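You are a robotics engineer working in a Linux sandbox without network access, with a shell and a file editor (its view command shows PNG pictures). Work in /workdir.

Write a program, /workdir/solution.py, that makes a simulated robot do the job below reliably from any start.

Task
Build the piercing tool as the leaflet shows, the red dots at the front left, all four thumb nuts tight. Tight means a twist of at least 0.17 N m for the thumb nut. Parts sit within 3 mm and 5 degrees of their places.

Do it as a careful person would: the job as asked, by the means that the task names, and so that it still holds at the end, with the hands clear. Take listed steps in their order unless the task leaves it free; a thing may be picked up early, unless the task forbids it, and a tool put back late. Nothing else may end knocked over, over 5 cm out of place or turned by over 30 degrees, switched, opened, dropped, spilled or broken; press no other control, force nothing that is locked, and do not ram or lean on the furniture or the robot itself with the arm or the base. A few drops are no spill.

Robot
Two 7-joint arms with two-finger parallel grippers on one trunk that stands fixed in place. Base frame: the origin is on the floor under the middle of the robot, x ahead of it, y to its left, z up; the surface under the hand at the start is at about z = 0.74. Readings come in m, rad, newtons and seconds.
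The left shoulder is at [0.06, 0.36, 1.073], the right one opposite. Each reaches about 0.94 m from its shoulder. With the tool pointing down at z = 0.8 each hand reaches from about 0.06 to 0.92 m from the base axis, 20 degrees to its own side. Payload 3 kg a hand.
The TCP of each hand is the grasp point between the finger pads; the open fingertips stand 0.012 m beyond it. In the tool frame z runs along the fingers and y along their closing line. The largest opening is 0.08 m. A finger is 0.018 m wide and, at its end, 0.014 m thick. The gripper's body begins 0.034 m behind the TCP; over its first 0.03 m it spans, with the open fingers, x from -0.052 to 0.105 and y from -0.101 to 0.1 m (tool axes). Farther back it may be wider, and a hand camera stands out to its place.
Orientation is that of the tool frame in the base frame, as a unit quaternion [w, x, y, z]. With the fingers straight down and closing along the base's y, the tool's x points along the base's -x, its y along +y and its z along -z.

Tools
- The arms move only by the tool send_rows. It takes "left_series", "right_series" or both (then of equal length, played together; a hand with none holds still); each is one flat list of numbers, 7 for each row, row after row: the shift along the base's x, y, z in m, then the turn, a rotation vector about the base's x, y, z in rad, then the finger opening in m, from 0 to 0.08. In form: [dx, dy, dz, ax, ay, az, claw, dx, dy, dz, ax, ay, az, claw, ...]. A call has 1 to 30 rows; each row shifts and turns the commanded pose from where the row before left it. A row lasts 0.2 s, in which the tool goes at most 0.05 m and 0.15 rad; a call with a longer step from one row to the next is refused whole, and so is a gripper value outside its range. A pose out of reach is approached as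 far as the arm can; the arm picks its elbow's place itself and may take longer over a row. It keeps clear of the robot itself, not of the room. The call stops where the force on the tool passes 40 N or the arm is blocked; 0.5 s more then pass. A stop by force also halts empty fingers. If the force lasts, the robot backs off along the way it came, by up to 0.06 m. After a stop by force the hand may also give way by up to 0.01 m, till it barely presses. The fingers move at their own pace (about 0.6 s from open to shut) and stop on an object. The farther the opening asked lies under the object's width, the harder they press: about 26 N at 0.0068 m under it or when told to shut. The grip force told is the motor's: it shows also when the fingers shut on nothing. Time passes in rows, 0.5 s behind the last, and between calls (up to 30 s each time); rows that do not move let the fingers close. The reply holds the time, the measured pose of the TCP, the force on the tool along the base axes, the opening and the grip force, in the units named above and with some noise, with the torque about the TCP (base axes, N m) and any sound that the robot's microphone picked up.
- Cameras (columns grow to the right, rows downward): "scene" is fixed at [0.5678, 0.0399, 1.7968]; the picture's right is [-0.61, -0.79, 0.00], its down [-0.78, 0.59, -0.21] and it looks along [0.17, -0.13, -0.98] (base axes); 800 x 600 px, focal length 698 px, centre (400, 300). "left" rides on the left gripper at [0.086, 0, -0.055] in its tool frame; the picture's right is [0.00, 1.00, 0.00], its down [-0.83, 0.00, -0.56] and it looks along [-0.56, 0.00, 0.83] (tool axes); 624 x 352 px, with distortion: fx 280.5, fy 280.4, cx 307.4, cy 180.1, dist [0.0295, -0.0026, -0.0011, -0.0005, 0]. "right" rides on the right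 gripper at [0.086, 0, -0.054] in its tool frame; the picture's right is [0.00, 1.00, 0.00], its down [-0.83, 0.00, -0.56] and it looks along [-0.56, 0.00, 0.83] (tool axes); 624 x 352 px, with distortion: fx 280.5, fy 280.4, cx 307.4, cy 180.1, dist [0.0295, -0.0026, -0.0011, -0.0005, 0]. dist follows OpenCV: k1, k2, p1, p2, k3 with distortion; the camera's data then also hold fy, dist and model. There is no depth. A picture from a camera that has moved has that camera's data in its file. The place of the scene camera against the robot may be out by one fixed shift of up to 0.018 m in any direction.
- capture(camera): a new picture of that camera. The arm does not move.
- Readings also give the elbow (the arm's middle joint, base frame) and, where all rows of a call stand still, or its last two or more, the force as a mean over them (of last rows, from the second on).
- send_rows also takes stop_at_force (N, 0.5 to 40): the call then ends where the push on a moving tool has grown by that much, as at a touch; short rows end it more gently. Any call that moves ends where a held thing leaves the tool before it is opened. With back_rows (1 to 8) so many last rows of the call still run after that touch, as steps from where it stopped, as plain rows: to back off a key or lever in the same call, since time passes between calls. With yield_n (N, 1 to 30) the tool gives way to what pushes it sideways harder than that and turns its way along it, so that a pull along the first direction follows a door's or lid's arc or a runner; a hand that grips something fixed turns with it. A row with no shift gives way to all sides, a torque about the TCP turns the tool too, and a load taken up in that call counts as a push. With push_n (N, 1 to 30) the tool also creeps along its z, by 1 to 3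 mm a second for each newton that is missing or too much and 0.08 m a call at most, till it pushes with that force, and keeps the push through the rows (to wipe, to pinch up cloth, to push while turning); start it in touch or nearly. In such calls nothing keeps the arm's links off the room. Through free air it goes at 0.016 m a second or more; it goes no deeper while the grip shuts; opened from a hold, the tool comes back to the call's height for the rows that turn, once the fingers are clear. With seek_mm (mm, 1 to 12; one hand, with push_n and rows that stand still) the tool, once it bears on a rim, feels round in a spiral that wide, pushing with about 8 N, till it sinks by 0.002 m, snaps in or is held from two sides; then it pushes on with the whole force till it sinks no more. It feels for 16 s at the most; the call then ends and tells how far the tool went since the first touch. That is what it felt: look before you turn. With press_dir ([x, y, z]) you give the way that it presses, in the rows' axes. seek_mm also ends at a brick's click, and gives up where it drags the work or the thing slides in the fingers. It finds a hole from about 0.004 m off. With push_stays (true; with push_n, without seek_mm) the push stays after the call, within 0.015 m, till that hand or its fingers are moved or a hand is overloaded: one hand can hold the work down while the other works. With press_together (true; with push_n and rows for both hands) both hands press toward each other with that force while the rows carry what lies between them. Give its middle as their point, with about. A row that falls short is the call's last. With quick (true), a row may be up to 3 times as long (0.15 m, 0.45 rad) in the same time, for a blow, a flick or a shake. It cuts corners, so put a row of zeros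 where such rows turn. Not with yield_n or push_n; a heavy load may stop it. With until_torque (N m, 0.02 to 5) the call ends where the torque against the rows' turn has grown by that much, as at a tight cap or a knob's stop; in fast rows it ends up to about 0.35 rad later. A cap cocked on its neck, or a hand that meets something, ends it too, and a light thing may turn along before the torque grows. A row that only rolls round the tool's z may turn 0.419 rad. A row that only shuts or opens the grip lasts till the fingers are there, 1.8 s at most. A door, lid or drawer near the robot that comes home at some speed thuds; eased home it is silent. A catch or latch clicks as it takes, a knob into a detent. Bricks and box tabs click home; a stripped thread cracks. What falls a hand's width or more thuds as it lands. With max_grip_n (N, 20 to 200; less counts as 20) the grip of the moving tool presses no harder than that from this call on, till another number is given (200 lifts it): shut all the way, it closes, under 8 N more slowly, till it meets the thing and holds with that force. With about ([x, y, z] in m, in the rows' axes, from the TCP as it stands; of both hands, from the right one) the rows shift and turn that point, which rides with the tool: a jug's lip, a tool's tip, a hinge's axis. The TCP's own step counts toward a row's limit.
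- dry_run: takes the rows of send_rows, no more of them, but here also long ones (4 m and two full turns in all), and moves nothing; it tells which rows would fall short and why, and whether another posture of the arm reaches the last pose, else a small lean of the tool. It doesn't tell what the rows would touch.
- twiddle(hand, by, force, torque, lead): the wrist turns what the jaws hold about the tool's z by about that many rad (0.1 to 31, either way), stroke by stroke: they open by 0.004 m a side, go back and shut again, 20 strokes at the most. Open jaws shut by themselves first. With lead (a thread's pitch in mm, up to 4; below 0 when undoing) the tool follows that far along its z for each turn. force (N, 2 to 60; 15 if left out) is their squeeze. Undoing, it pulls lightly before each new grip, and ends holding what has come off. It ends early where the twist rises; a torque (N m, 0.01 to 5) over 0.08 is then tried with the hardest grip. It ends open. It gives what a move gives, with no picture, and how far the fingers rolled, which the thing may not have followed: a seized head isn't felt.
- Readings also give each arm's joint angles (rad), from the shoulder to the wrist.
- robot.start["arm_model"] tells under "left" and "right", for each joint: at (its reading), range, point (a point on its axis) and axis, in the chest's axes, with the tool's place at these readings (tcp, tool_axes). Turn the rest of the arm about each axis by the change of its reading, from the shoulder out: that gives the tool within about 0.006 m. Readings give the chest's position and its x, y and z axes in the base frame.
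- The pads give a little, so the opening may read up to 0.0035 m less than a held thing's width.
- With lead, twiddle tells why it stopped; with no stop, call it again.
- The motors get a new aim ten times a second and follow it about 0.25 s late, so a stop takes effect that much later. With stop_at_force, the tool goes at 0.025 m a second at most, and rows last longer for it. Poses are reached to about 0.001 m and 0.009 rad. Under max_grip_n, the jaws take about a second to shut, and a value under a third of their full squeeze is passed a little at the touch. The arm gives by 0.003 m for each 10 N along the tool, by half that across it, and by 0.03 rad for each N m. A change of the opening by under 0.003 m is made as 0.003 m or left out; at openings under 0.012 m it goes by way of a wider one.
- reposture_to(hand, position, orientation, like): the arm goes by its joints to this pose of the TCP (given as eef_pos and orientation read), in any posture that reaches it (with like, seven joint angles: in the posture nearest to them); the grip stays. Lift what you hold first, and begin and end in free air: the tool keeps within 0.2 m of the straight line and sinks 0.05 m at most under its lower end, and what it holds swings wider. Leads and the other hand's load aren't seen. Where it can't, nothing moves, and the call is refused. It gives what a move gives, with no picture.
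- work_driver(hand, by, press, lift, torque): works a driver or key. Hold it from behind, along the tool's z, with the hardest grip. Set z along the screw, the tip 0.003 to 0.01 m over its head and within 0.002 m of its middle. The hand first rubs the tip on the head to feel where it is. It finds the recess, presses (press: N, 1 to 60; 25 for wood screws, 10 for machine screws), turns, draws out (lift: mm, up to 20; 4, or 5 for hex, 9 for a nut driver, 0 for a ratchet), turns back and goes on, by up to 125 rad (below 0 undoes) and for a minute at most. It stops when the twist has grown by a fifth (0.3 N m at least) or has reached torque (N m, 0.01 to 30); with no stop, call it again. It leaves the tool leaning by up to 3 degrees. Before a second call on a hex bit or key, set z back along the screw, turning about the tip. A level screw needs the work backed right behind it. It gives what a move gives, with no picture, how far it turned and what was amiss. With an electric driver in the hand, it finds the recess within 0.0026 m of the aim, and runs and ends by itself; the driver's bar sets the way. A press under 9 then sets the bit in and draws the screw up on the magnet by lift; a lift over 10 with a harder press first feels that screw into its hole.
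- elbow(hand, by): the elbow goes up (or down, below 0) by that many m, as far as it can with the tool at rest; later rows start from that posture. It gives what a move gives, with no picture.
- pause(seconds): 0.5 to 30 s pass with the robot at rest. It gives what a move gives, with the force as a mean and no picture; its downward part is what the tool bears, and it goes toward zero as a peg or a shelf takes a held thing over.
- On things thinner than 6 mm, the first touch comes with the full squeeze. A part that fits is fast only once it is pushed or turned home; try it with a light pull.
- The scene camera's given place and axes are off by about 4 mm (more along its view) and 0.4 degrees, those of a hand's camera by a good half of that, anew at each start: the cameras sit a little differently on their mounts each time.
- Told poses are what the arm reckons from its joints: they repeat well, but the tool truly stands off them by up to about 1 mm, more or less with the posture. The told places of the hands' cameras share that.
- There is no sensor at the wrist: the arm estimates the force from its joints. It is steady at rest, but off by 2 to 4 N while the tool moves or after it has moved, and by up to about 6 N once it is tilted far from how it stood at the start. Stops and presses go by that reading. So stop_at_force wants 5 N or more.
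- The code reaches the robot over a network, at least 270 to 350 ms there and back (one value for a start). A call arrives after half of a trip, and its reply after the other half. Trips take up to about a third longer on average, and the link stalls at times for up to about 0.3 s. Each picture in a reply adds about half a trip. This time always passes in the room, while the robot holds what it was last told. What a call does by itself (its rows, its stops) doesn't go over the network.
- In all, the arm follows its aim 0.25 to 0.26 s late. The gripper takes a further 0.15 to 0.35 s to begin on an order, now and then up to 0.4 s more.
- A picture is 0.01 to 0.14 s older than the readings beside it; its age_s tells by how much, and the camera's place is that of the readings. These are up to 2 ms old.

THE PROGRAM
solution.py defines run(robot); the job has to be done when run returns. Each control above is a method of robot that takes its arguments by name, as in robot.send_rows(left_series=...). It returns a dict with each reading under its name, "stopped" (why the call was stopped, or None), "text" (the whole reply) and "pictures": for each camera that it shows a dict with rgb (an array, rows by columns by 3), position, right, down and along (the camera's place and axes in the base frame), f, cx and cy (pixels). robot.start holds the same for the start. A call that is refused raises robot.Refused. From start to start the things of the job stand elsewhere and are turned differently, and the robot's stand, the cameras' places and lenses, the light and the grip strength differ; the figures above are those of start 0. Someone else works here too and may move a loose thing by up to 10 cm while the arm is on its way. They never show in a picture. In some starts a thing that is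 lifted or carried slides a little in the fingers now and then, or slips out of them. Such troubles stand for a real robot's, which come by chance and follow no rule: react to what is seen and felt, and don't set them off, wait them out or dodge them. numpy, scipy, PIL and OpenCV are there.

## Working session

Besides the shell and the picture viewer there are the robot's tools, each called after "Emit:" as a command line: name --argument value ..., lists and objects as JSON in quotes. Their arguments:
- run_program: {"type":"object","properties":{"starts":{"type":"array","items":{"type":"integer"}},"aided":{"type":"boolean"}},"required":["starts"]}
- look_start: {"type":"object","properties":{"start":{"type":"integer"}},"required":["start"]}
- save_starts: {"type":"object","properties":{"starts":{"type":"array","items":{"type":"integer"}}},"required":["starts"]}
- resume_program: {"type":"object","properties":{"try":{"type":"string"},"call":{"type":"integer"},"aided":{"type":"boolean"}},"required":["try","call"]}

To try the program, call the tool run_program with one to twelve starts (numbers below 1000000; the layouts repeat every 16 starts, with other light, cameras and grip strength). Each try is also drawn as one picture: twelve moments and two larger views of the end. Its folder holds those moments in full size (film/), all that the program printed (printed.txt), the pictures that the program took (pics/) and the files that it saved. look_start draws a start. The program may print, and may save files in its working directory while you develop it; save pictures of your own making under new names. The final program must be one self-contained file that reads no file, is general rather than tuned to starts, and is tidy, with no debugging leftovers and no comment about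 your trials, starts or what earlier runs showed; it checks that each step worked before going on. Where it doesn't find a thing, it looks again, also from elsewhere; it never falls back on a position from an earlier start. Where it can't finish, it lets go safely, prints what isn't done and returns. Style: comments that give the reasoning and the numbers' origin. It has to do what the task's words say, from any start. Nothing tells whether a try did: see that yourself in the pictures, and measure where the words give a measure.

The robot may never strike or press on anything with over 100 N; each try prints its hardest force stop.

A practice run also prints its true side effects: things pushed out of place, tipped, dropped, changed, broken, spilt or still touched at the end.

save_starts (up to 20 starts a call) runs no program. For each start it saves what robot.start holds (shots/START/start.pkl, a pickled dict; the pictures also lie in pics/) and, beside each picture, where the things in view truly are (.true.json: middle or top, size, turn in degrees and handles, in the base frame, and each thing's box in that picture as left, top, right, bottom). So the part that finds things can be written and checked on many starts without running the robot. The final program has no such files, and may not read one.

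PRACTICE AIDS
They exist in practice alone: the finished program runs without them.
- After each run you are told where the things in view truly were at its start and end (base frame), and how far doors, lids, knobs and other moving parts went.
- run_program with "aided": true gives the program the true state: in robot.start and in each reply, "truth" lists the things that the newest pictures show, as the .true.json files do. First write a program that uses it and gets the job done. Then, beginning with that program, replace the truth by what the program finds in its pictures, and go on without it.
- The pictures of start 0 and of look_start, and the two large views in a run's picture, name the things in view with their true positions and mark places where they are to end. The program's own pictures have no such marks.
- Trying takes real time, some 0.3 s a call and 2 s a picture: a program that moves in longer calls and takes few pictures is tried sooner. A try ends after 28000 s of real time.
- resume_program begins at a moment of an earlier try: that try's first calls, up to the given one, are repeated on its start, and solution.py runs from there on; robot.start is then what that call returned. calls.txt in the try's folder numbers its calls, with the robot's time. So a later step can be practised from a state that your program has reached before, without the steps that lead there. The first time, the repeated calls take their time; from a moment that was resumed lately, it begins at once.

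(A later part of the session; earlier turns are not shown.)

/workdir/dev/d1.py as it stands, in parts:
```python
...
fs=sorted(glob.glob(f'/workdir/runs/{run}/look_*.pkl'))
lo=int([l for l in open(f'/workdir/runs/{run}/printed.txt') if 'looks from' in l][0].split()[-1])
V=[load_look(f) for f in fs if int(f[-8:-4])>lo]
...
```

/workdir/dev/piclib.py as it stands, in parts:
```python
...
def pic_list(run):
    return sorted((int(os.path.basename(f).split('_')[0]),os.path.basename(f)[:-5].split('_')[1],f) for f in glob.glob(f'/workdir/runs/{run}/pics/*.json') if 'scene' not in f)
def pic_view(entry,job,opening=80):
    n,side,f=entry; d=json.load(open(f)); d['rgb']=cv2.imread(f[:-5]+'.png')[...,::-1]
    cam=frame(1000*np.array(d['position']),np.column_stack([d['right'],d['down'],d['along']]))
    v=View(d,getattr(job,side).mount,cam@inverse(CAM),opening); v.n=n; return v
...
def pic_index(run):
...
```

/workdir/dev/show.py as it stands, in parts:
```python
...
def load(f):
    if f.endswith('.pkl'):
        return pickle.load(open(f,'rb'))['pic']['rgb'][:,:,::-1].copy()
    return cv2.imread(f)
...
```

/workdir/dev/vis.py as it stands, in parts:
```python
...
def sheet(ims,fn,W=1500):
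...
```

View /workdir/v/a.png

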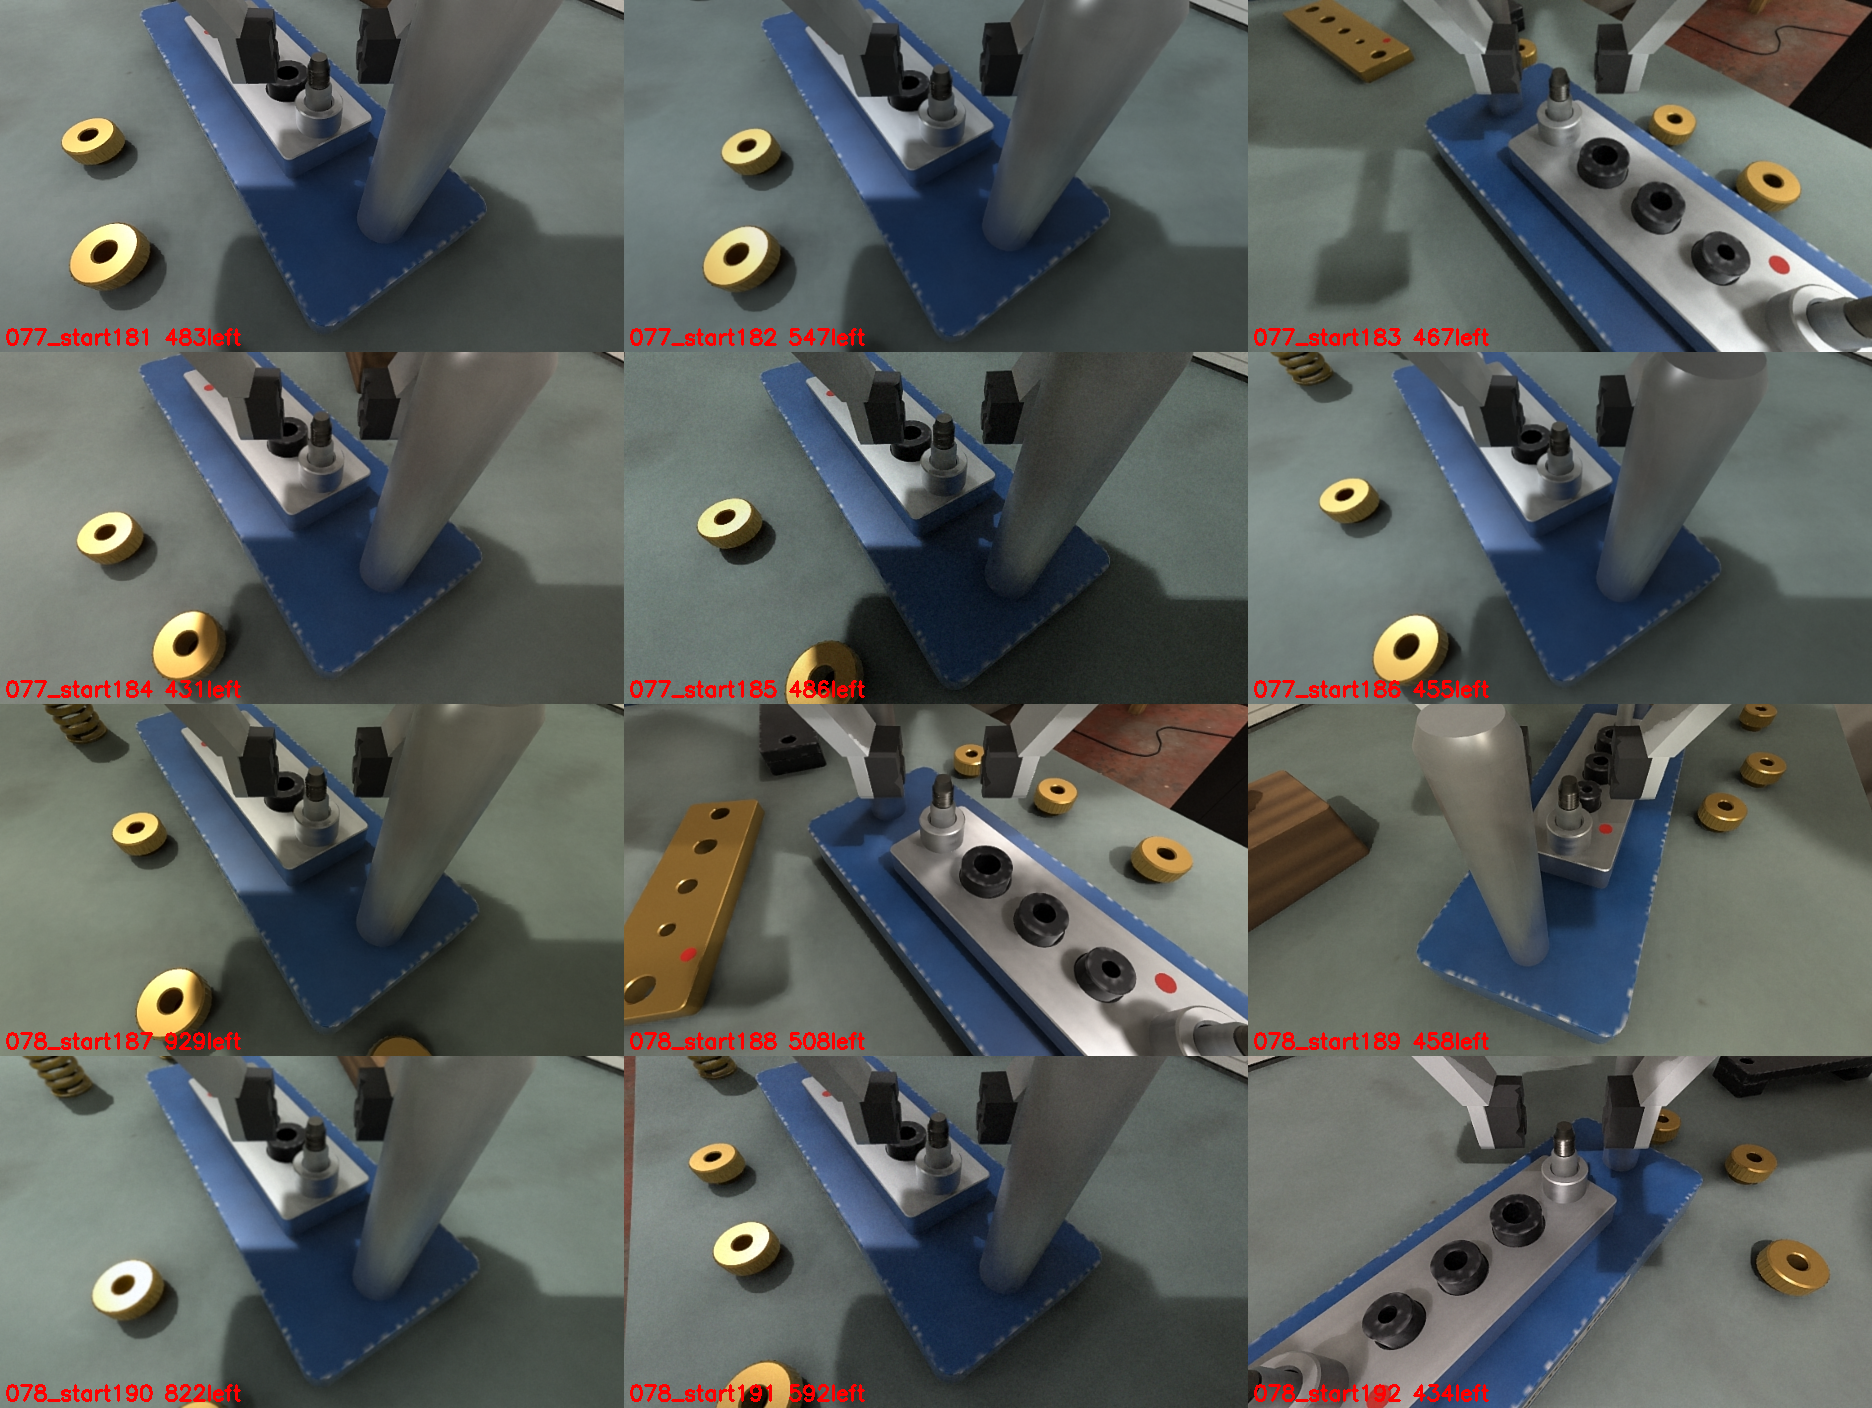

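```bash
cd /workdir && cat > /tmp/ix.py <<'E'
exec(open('/workdir/dev/piclib.py').read())
runs=['077_start181','077_start182','077_start184','077_start185','077_start186','078_start187','078_start189','078_start190','078_start191']
ims=[]
for run in runs:
    L=pic_list(run)
    P=[(n,s,np.array(json.load(open(f))['position'])*1000,f) for n,s,f in L]
    c=[p for p in P if 868<p[2][2]<874 and 600<p[2][0]<800 and -220<p[2][1]<140]
    print(run,[(p[0],np.round(p[2])) for p in c[-3:]])
    n,s,p,f=c[-2]
    im=np.ascontiguousarray(cv2.imread(f[:-5]+'.png')[::-1,::-1])
    cv2.putText(im,f'{run} {n}{s}',(5,im.shape[0]-8),0,0.7,(0,0,255),2); ims.append(im)
sheet(ims)
E
python3 /tmp/ix.py
```

```text
077_start181 [(463, array([674., 104., 870.])), (483, array([ 663., -153.,  870.]))]
077_start182 [(528, array([662.,  81., 873.])), (547, array([ 653., -176.,  869.]))]
077_start184 [(410, array([660.,  84., 871.])), (431, array([ 652., -171.,  872.]))]
077_start185 [(354, array([647.,  48., 870.])), (465, array([658.,  82., 871.])), (486, array([ 650., -176.,  869.]))]
077_start186 [(433, array([663.,  84., 872.])), (455, array([ 652., -174.,  872.]))]
078_start187 [(663, array([718., 133., 872.])), (911, array([659.,  79., 873.])), (929, array([ 653., -176.,  871.]))]
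078_start189 [(419, array([695.,  31., 873.])), (458, array([679., 105., 872.]))]
078_start190 [(796, array([674., 104., 873.])), (822, array([ 663., -152.,  872.]))]
078_start191 [(449, array([636.,  50., 872.])), (568, array([661.,  87., 868.])), (592, array([ 640., -175.,  870.]))]
```

View /workdir/v/a.png

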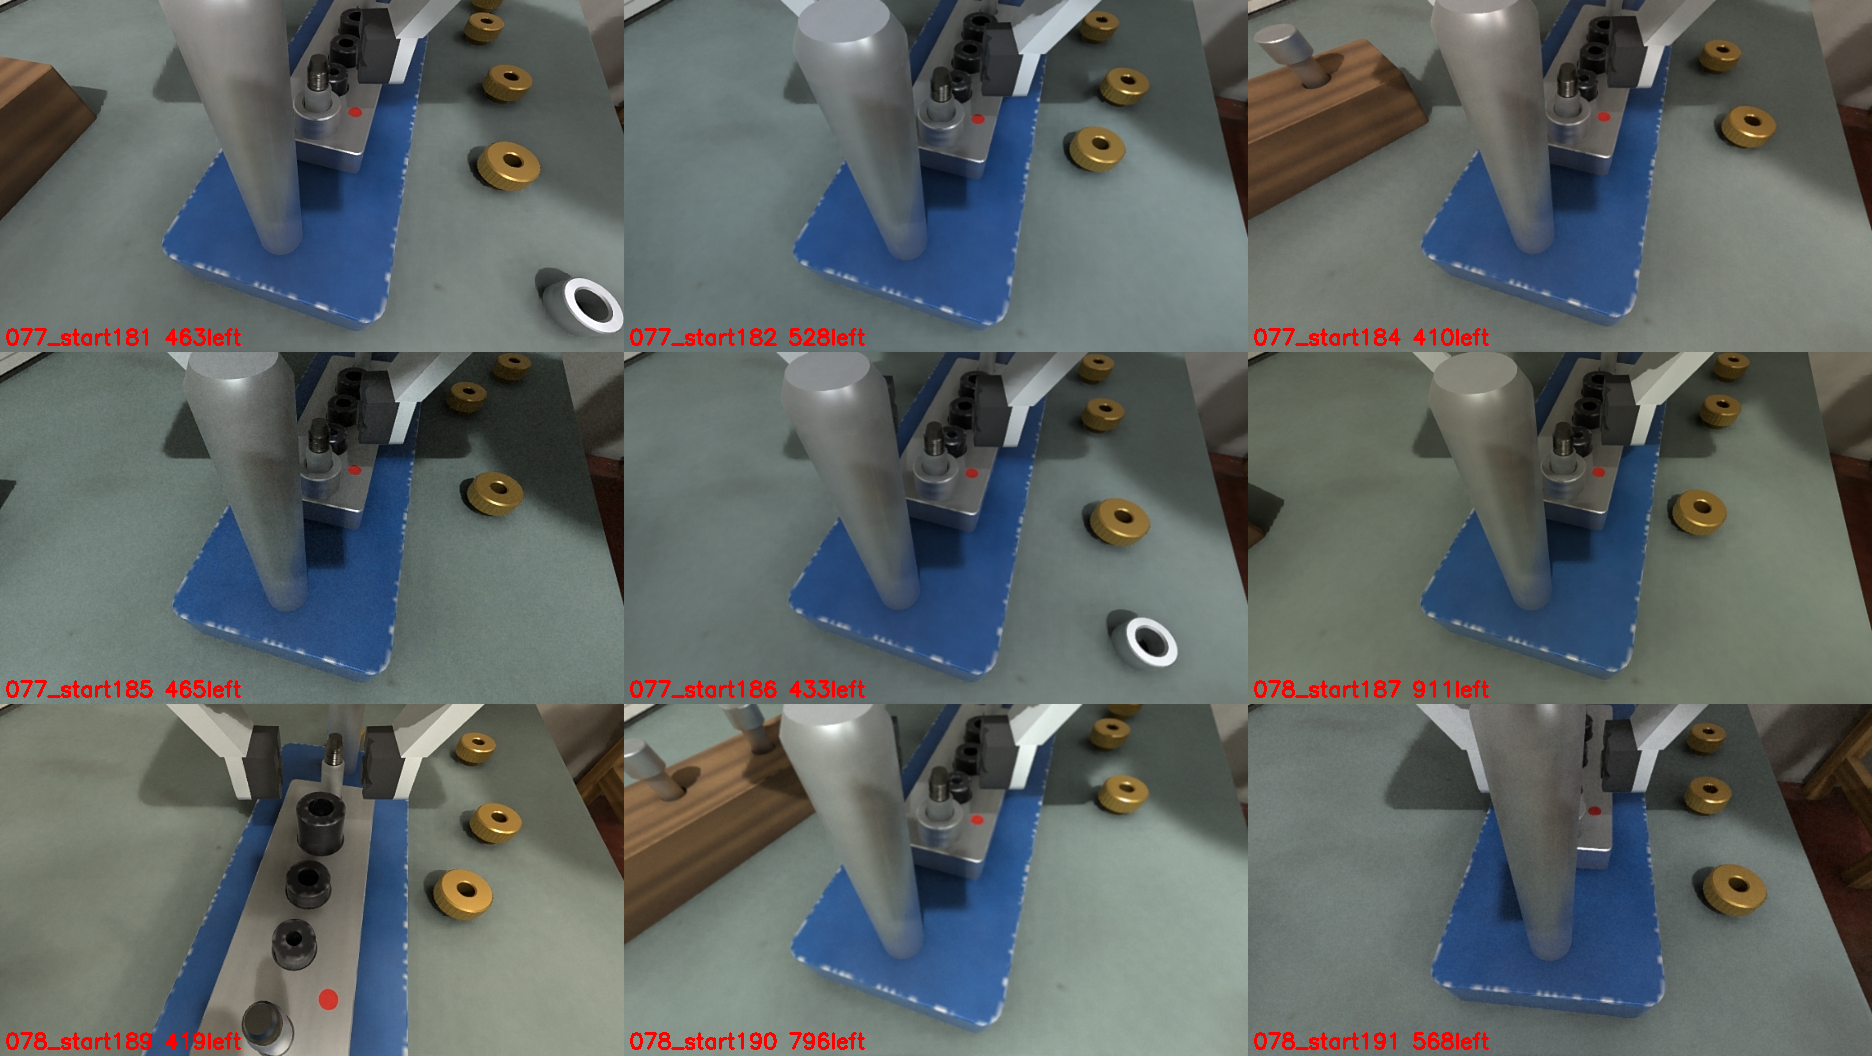

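```bash
cd /workdir && cat > /tmp/ix.py <<'E'
exec(open('/workdir/dev/piclib.py').read())
ims=[]
for run,lo,hi in [('078_start189',419,482),('078_start191',520,592)]:
    L=pic_list(run)
    P=[(n,s,np.array(json.load(open(f))['position'])*1000,f) for n,s,f in L if lo<=n<=hi]
    print(run,[(p[0],np.round(p[2]).astype(int).tolist()) for p in P])
    for n,s,p,f in [p for p in P if 855<p[2][2]<900][:6]:
        im=np.ascontiguousarray(cv2.imread(f[:-5]+'.png')[::-1,::-1])
        cv2.putText(im,f'{run} {n}{s}',(5,im.shape[0]-8),0,0.7,(0,0,255),2); ims.append(im)
sheet(ims)
E
python3 /tmp/ix.py
```

```text
078_start189 [(419, [695, 31, 873]), (442, [702, 249, 840]), (450, [680, 103, 888]), (458, [679, 105, 872]), (462, [850, 123, 857]), (472, [684, -146, 906]), (479, [683, -146, 890])]
078_start191 [(532, [667, 9, 864]), (553, [559, 153, 840]), (562, [662, 86, 887]), (568, [661, 87, 868]), (572, [591, -4, 922]), (577, [630, 207, 839]), (586, [641, -174, 888]), (592, [640, -175, 870])]
```

View /workdir/v/a.png

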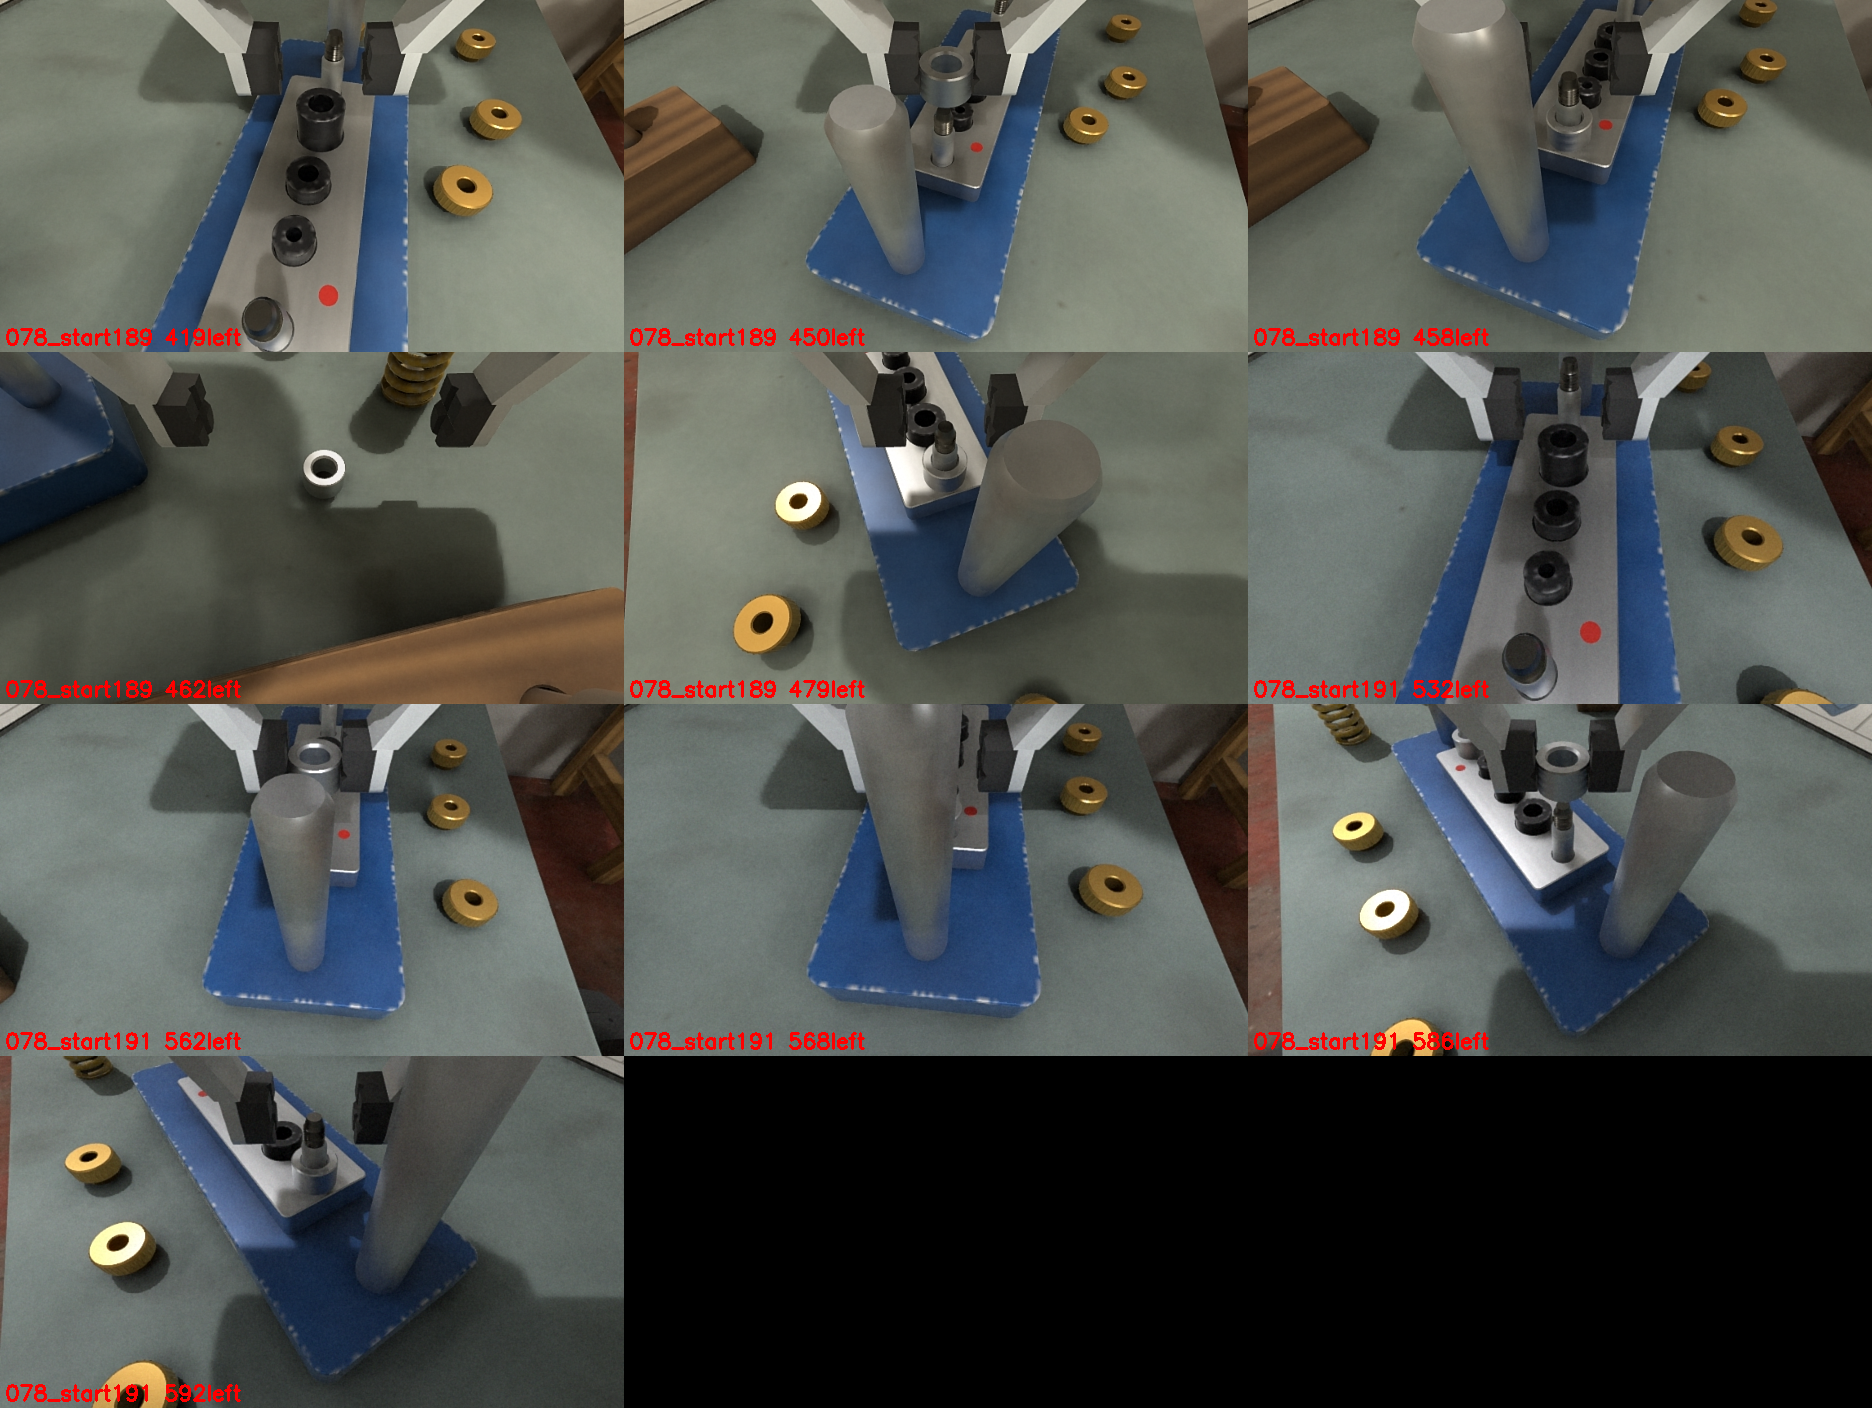

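Emit:
run_program --starts '[193,194,195,196]'

```text
start 193: the program ran to its end; ended at 1782 s after 765 calls; force stops 0; side effects: none; picture: runs/079_start193/film.png
truly, at the start (base frame, m): bolster middle [0.77, -0.139, 0.796], turned -98.0 degrees; die plate middle [0.914, -0.233, 0.747], turned -79.0 degrees; small die button middle [0.799, 0.205, 0.751], turned -110.0 degrees; small punch middle [0.897, 0.12, 0.773], turned -71.0 degrees; medium die button middle [0.779, 0.029, 0.751], turned -67.0 degrees; medium punch middle [0.913, 0.073, 0.773], turned -71.0 degrees; large die button middle [0.795, 0.143, 0.751], turned -108.0 degrees; large punch middle [0.88, 0.168, 0.773], turned -71.0 degrees; spacer middle [0.636, 0.067, 0.746], turned -78.0 degrees; spacer middle [0.694, 0.069, 0.746], turned -72.0 degrees; stripper plate middle [0.788, -0.355, 0.745], turned -76.0 degrees; die spring middle [0.656, 0.238, 0.77], turned -64.0 degrees; die spring middle [0.73, 0.22, 0.77], turned -105.0 degrees; punch holder middle [0.719, -0.5, 0.761], turned -17.0 degrees; backing plate middle [0.641, -0.363, 0.75], turned -75.0 degrees; thumb nut middle [0.594, -0.089, 0.747], turned -96.0 degrees
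truly, at the end (base frame, m): bolster middle [0.701, -0.028, 0.796], turned -87.0 degrees; die plate middle [0.701, -0.028, 0.772], turned -87.0 degrees; small punch middle [0.7, -0.002, 0.823], turned 17.0 degrees; medium punch middle [0.701, -0.026, 0.823], turned 8.0 degrees; large punch middle [0.702, -0.053, 0.823], turned -23.0 degrees; spacer middle [0.704, -0.08, 0.785], turned 57.0 degrees; stripper plate middle [0.701, -0.029, 0.796], turned -87.0 degrees; die spring middle [0.706, -0.126, 0.795], turned 136.0 degrees; die spring middle [0.696, 0.072, 0.795], turned -114.0 degrees; punch holder middle [0.701, -0.028, 0.847], turned -88.0 degrees; backing plate middle [0.701, -0.028, 0.85], turned -87.0 degrees; thumb nut middle [0.703, -0.08, 0.867], turned -4.0 degrees; thumb nut middle [0.703, -0.08, 0.808], turned 23.0 degrees; thumb nut middle [0.699, 0.024, 0.867], turned -23.0 degrees; thumb nut middle [0.699, 0.024, 0.808], turned -70.0 degrees
in place: die plate
in place: small die button
in place: medium die button
in place: large die button
in place: left spacer
in place: right spacer
in place: stripper plate
in place: lower left thumb nut
in place: lower right thumb nut
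in place: left die spring
in place: right die spring
in place: punch holder
in place: small punch
in place: medium punch
in place: large punch
in place: backing plate
in place: upper left thumb nut
in place: upper right thumb nut
all is built

start 194: the program ran to its end; ended at 1945 s after 870 calls; force stops 0; side effects: none; picture: runs/079_start194/film.png
truly, at the start (base frame, m): bolster middle [0.817, -0.107, 0.796], turned -118.0 degrees; die plate middle [0.928, -0.324, 0.747], turned -108.0 degrees; small die button middle [0.761, 0.147, 0.751], turned -97.0 degrees; small punch middle [0.841, 0.18, 0.773], turned -97.0 degrees; medium die button middle [0.76, 0.068, 0.751], turned -56.0 degrees; medium punch middle [0.835, 0.131, 0.773], turned -97.0 degrees; large die button middle [0.821, 0.045, 0.751], turned -79.0 degrees; large punch middle [0.848, 0.23, 0.773], turned -97.0 degrees; spacer middle [0.687, 0.046, 0.746], turned -63.0 degrees; spacer middle [0.664, 0.111, 0.746], turned -79.0 degrees; stripper plate middle [0.824, -0.322, 0.745], turned -111.0 degrees; die spring middle [0.674, 0.184, 0.77], turned -75.0 degrees; die spring middle [0.771, 0.243, 0.77], turned -88.0 degrees; punch holder middle [0.766, -0.498, 0.761], turned 12.0 degrees; backing plate middle [0.693, -0.358, 0.75], turned -81.0 degrees; thumb nut middle [0.637, -0.012, 0.747], turned -121.0 degrees
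truly, at the end (base frame, m): bolster middle [0.672, -0.001, 0.796], turned -86.0 degrees; die plate middle [0.672, -0.002, 0.772], turned -86.0 degrees; small punch middle [0.67, 0.025, 0.823], turned -28.0 degrees; medium punch middle [0.671, 0.001, 0.823], turned -7.0 degrees; large punch middle [0.674, -0.026, 0.823], turned -45.0 degrees; spacer middle [0.676, -0.053, 0.785], turned 50.0 degrees; stripper plate middle [0.672, -0.002, 0.796], turned -86.0 degrees; die spring middle [0.663, 0.097, 0.795], turned -85.0 degrees; die spring middle [0.679, -0.099, 0.795], turned -118.0 degrees; punch holder middle [0.672, -0.001, 0.847], turned -86.0 degrees; backing plate middle [0.672, -0.002, 0.85], turned -86.0 degrees; thumb nut middle [0.676, -0.053, 0.808], turned 0.0 degrees; thumb nut middle [0.668, 0.05, 0.867], turned -35.0 degrees; thumb nut middle [0.668, 0.05, 0.808], turned -54.0 degrees; thumb nut middle [0.676, -0.053, 0.867], turned -6.0 degrees
setback: what was held has slipped out
in place: die plate
in place: small die button
in place: medium die button
in place: large die button
in place: left spacer
in place: right spacer
in place: stripper plate
in place: lower left thumb nut
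in place: lower right thumb nut
in place: left die spring
in place: right die spring
in place: punch holder
in place: small punch
in place: medium punch
in place: large punch
in place: backing plate
in place: upper left thumb nut
in place: upper right thumb nut
all is built

start 195: the program ran to its end; ended at 1807 s after 804 calls; force stops 0; side effects: none; picture: runs/079_start195/film.png
truly, at the start (base frame, m): bolster middle [0.786, -0.113, 0.796], turned -78.0 degrees; die plate middle [0.868, -0.35, 0.747], turned -73.0 degrees; small die button middle [0.803, 0.178, 0.751], turned -92.0 degrees; small punch middle [0.854, 0.165, 0.773], turned -87.0 degrees; medium die button middle [0.67, 0.033, 0.751], turned -70.0 degrees; medium punch middle [0.857, 0.116, 0.773], turned -87.0 degrees; large die button middle [0.764, 0.133, 0.751], turned -64.0 degrees; large punch middle [0.852, 0.215, 0.773], turned -87.0 degrees; spacer middle [0.698, 0.083, 0.746], turned -119.0 degrees; spacer middle [0.635, 0.099, 0.746], turned -98.0 degrees; stripper plate middle [0.715, -0.336, 0.745], turned -99.0 degrees; die spring middle [0.717, 0.246, 0.77], turned -94.0 degrees; die spring middle [0.782, 0.257, 0.77], turned -78.0 degrees; punch holder middle [0.695, -0.457, 0.761], turned 4.0 degrees; backing plate middle [0.603, -0.332, 0.75], turned -94.0 degrees; thumb nut middle [0.647, -0.021, 0.747], turned -64.0 degrees
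truly, at the end (base frame, m): bolster middle [0.691, -0.051, 0.796], turned -87.0 degrees; die plate middle [0.69, -0.051, 0.772], turned -87.0 degrees; small punch middle [0.689, -0.025, 0.823], turned 22.0 degrees; medium punch middle [0.691, -0.049, 0.823], turned -17.0 degrees; large punch middle [0.692, -0.076, 0.823], turned -47.0 degrees; spacer middle [0.693, -0.103, 0.785], turned 11.0 degrees; stripper plate middle [0.691, -0.051, 0.796], turned -87.0 degrees; die spring middle [0.685, 0.047, 0.795], turned -114.0 degrees; die spring middle [0.696, -0.149, 0.795], turned 177.0 degrees; punch holder middle [0.691, -0.051, 0.847], turned -87.0 degrees; backing plate middle [0.691, -0.052, 0.85], turned -87.0 degrees; thumb nut middle [0.693, -0.103, 0.867], turned -2.0 degrees; thumb nut middle [0.693, -0.103, 0.808], turned 63.0 degrees; thumb nut middle [0.688, 0.001, 0.808], turned 44.0 degrees; thumb nut middle [0.688, 0.001, 0.867], turned -8.0 degrees
in place: die plate
in place: small die button
in place: medium die button
in place: large die button
in place: left spacer
in place: right spacer
in place: stripper plate
in place: lower left thumb nut
in place: lower right thumb nut
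setback: what was held has slipped out
in place: left die spring
in place: right die spring
in place: punch holder
in place: small punch
in place: medium punch
in place: large punch
in place: backing plate
in place: upper left thumb nut
in place: upper right thumb nut
all is built

start 196: the program ran to its end; ended at 2214 s after 1021 calls; force stops 0; side effects: none; picture: runs/079_start196/film.png
truly, at the start (base frame, m): bolster middle [0.752, -0.096, 0.796], turned -93.0 degrees; die plate middle [0.865, -0.299, 0.747], turned -74.0 degrees; small die button middle [0.66, 0.177, 0.751], turned -114.0 degrees; small punch middle [0.851, 0.026, 0.773], turned -84.0 degrees; medium die button middle [0.78, 0.077, 0.751], turned -112.0 degrees; medium punch middle [0.856, -0.024, 0.773], turned -84.0 degrees; large die button middle [0.849, 0.152, 0.751], turned -101.0 degrees; large punch middle [0.845, 0.076, 0.773], turned -84.0 degrees; spacer middle [0.583, -0.036, 0.746], turned -125.0 degrees; spacer middle [0.608, 0.103, 0.746], turned -89.0 degrees; stripper plate middle [0.782, -0.32, 0.745], turned -98.0 degrees; die spring middle [0.615, 0.17, 0.77], turned -78.0 degrees; die spring middle [0.731, 0.185, 0.77], turned -67.0 degrees; punch holder middle [0.822, -0.51, 0.761], turned 28.0 degrees; backing plate middle [0.686, -0.342, 0.75], turned -105.0 degrees; thumb nut middle [0.668, 0.03, 0.747], turned -123.0 degrees
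truly, at the end (base frame, m): bolster middle [0.672, -0.052, 0.796], turned -88.0 degrees; die plate middle [0.672, -0.052, 0.772], turned -88.0 degrees; small punch middle [0.671, -0.026, 0.823], turned 43.0 degrees; medium punch middle [0.672, -0.05, 0.823], turned 16.0 degrees; large punch middle [0.673, -0.077, 0.823], turned -18.0 degrees; spacer middle [0.674, -0.104, 0.785], turned -38.0 degrees; stripper plate middle [0.672, -0.052, 0.796], turned -88.0 degrees; die spring middle [0.675, -0.15, 0.795], turned 122.0 degrees; die spring middle [0.668, 0.047, 0.795], turned -77.0 degrees; punch holder middle [0.672, -0.052, 0.847], turned -88.0 degrees; backing plate middle [0.672, -0.052, 0.85], turned -88.0 degrees; thumb nut middle [0.67, 0.0, 0.808], turned -29.0 degrees; thumb nut middle [0.671, 0.0, 0.867], turned 4.0 degrees; thumb nut middle [0.674, -0.104, 0.808], turned 40.0 degrees; thumb nut middle [0.674, -0.104, 0.867], turned 13.0 degrees
setback: what was held has slipped out
in place: die plate
setback: what was held has slipped out
in place: small die button
in place: medium die button
in place: large die button
in place: left spacer
in place: right spacer
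in place: stripper plate
in place: lower left thumb nut
in place: lower right thumb nut
in place: left die spring
in place: right die spring
in place: punch holder
in place: small punch
setback: what was held has slipped out
in place: medium punch
in place: large punch
in place: backing plate
in place: upper left thumb nut
in place: upper right thumb nut
all is built
```

```bash
cd /workdir && grep -H "setback" runs/07[789]_*/printed.txt | sed 's#runs/##;s#/printed.txt##' | sort | uniq -c; md5sum solution.py dev/final_c.py runs/07[789]_*/solution.py | awk '{print $1}' | sort | uniq -c; cat > /tmp/ix.py <<'E'
exec(open('/workdir/dev/piclib.py').read())
s=pic_index('078_start190').split(' ')
import re
print(' '.join(s)[650:2000])
ims=[]
for run in ['079_start193','079_start194','079_start195','079_start196']:
    L=pic_list(run)
    P=[(n,s,np.array(json.load(open(f))['position'])*1000,f) for n,s,f in L]
    c=[i for i,p in enumerate(P) if 867<p[2][2]<874 and 600<p[2][0]<800 and -220<p[2][1]<150]
    for i in (c[-2],c[-1]-1,c[-1]):
        n,s,p,f=P[i]
        im=np.ascontiguousarray(cv2.imread(f[:-5]+'.png')[::-1,::-1])
        cv2.putText(im,f'{run} {n}{s}',(5,im.shape[0]-8),0,0.7,(0,0,255),2); ims.append(im)
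sheet(ims)
E
python3 /tmp/ix.py; grep -nE "open\(|imwrite|np\.save|truth|pickle" solution.py | head
```

```text
      1 077_start182:setback: the large die button does not show where it should be
      1 077_start184:setback: what was held has slipped out
      2 078_start187:setback: the small die button does not show where it should be
      3 078_start187:setback: what was held has slipped out
      2 078_start188:setback: what was held has slipped out
      1 078_start190:setback: the fingers met something on the way to the large die button
      1 078_start190:setback: the large die button does not show on its seat
      1 078_start190:setback: what was held has slipped out
      3 078_start191:setback: what was held has slipped out
      1 079_start194:setback: what was held has slipped out
      1 079_start195:setback: what was held has slipped out
      3 079_start196:setback: what was held has slipped out
     18 1336353bd653c8072d10a69bbe5968ba
1-430> 436l:704,31,896 445l:735,104,828 452l:734,104,855 459l:761,165,904 <19 high 474-522> 529l:810,262,858 539l:735,114,822 546l:735,112,856 553l:764,173,905 <19 high 566-612> 619l:809,135,826 627l:800,237,870 634l:800,155,858 638l:883,240,838 643l:859,301,838 647l:800,326,838 651l:740,302,838 655l:715,243,838 659l:738,183,838 663l:798,158,838 670l:828,346,820 680l:798,239,872 687l:799,155,855 694l:802,137,826 702l:798,238,870 709l:799,156,856 714l:883,244,839 718l:859,304,838 722l:799,330,838 726l:740,305,838 730l:715,246,838 734l:739,186,838 738l:798,161,838 742l:746,310,846 751l:691,32,864 761l:692,33,866 782l:542,56,839 790l:674,106,887 796l:674,104,873 801l:589,187,838 805l:520,90,878 816l:663,-149,888 822l:663,-152,872 827r:769,-414,852 837r:707,-103,900 843r:707,-104,896 847r:570,-204,840 856r:773,-21,888 865r:774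,-22,903 896r:774,-22,902 900r:541,-111,839 908r:776,-125,888 916r:776,-125,903 946r:776,-125,902 951l:650,244,882 959l:670,150,974 967l:672,153,900 971l:579,216,900 <1 high 979-979> 986l:761,-171,920 992r:677,-518,839 1001r:677,-471,820 1008r:676,-470,854 1012r:843,-510,839 1020r:653,-113,930 1028r:706,-112,920 1032l:893,22,915 <1 high 1041-1041> 1048l:715,59,961 1052l:880,-25,915 <1 high 1063-1063> 1069l:725,33,959 1073l:912,81,915 <1 high 1081-1081> 1088l:734,2,960 1093r:595,-419,843 1101r:707,-112,949 1109rTraceback (most recent call last):
  File "/tmp/ix.py", line 10, in <module>
    for i in (c[-2],c[-1]-1,c[-1]):
              ~^^^^
IndexError: list index out of range
```

View /workdir/v/a.png

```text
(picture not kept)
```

```bash
cd /workdir && cat > /tmp/ix.py <<'E'
exec(open('/workdir/dev/piclib.py').read())
def load(run):
    return [(n,s,np.array(json.load(open(f))['position'])*1000,f) for n,s,f in pic_list(run)]
def tile(run,e):
    n,s,p,f=e
    im=np.ascontiguousarray(cv2.imread(f[:-5]+'.png')[::-1,::-1])
    cv2.putText(im,f'{run} {n}{s}',(5,im.shape[0]-8),0,0.7,(0,0,255),2); return im
ims=[]
for run in ['079_start193','079_start194','079_start195','079_start196']:
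    P=load(run)
    # first nut picture of the right hand: camera at x>740, z 885..906, near the tool
    k=[i for i,p in enumerate(P) if p[1]=='right' and 884<p[2][2]<891 and 735<p[2][0]<790 and -70<p[2][1]<30][0]
    c=[p for p in P[:k] if p[1]=='left' and 862<p[2][2]<895 and p[2][1]<140][-4:]
    print(run,[(p[0],np.round(p[2]).astype(int).tolist()) for p in c])
    ims+= [tile(run,e) for e in c[1:]]
sheet(ims)
P=load('078_start190')
c=[p for p in P if 340<p[0]<560 and p[2][2]<910]
print([(p[0],np.round(p[2]).astype(int).tolist()) for p in c])
sheet([tile('190',e) for e in c[-12:]],'/workdir/v/b.png')
E
python3 /tmp/ix.py
```

```text
079_start193 [(425, [671, 104, 887]), (431, [670, 104, 869]), (447, [660, -152, 889]), (453, [660, -152, 871])]
079_start194 [(522, [639, 130, 888]), (528, [640, 130, 873]), (541, [633, -127, 888]), (547, [633, -127, 873])]
079_start195 [(380, [660, 80, 889]), (387, [659, 81, 873]), (400, [650, -176, 889]), (408, [649, -177, 873])]
079_start196 [(612, [657, 82, 886]), (622, [654, 83, 865]), (634, [632, -177, 888]), (642, [631, -178, 872])]
[(361, [688, 32, 864]), (365, [620, -53, 904]), (369, [652, -116, 875]), (373, [649, 12, 875]), (436, [704, 31, 896]), (445, [735, 104, 828]), (452, [734, 104, 855]), (459, [761, 165, 904]), (529, [810, 262, 858]), (539, [735, 114, 822]), (546, [735, 112, 856]), (553, [764, 173, 905])]
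```

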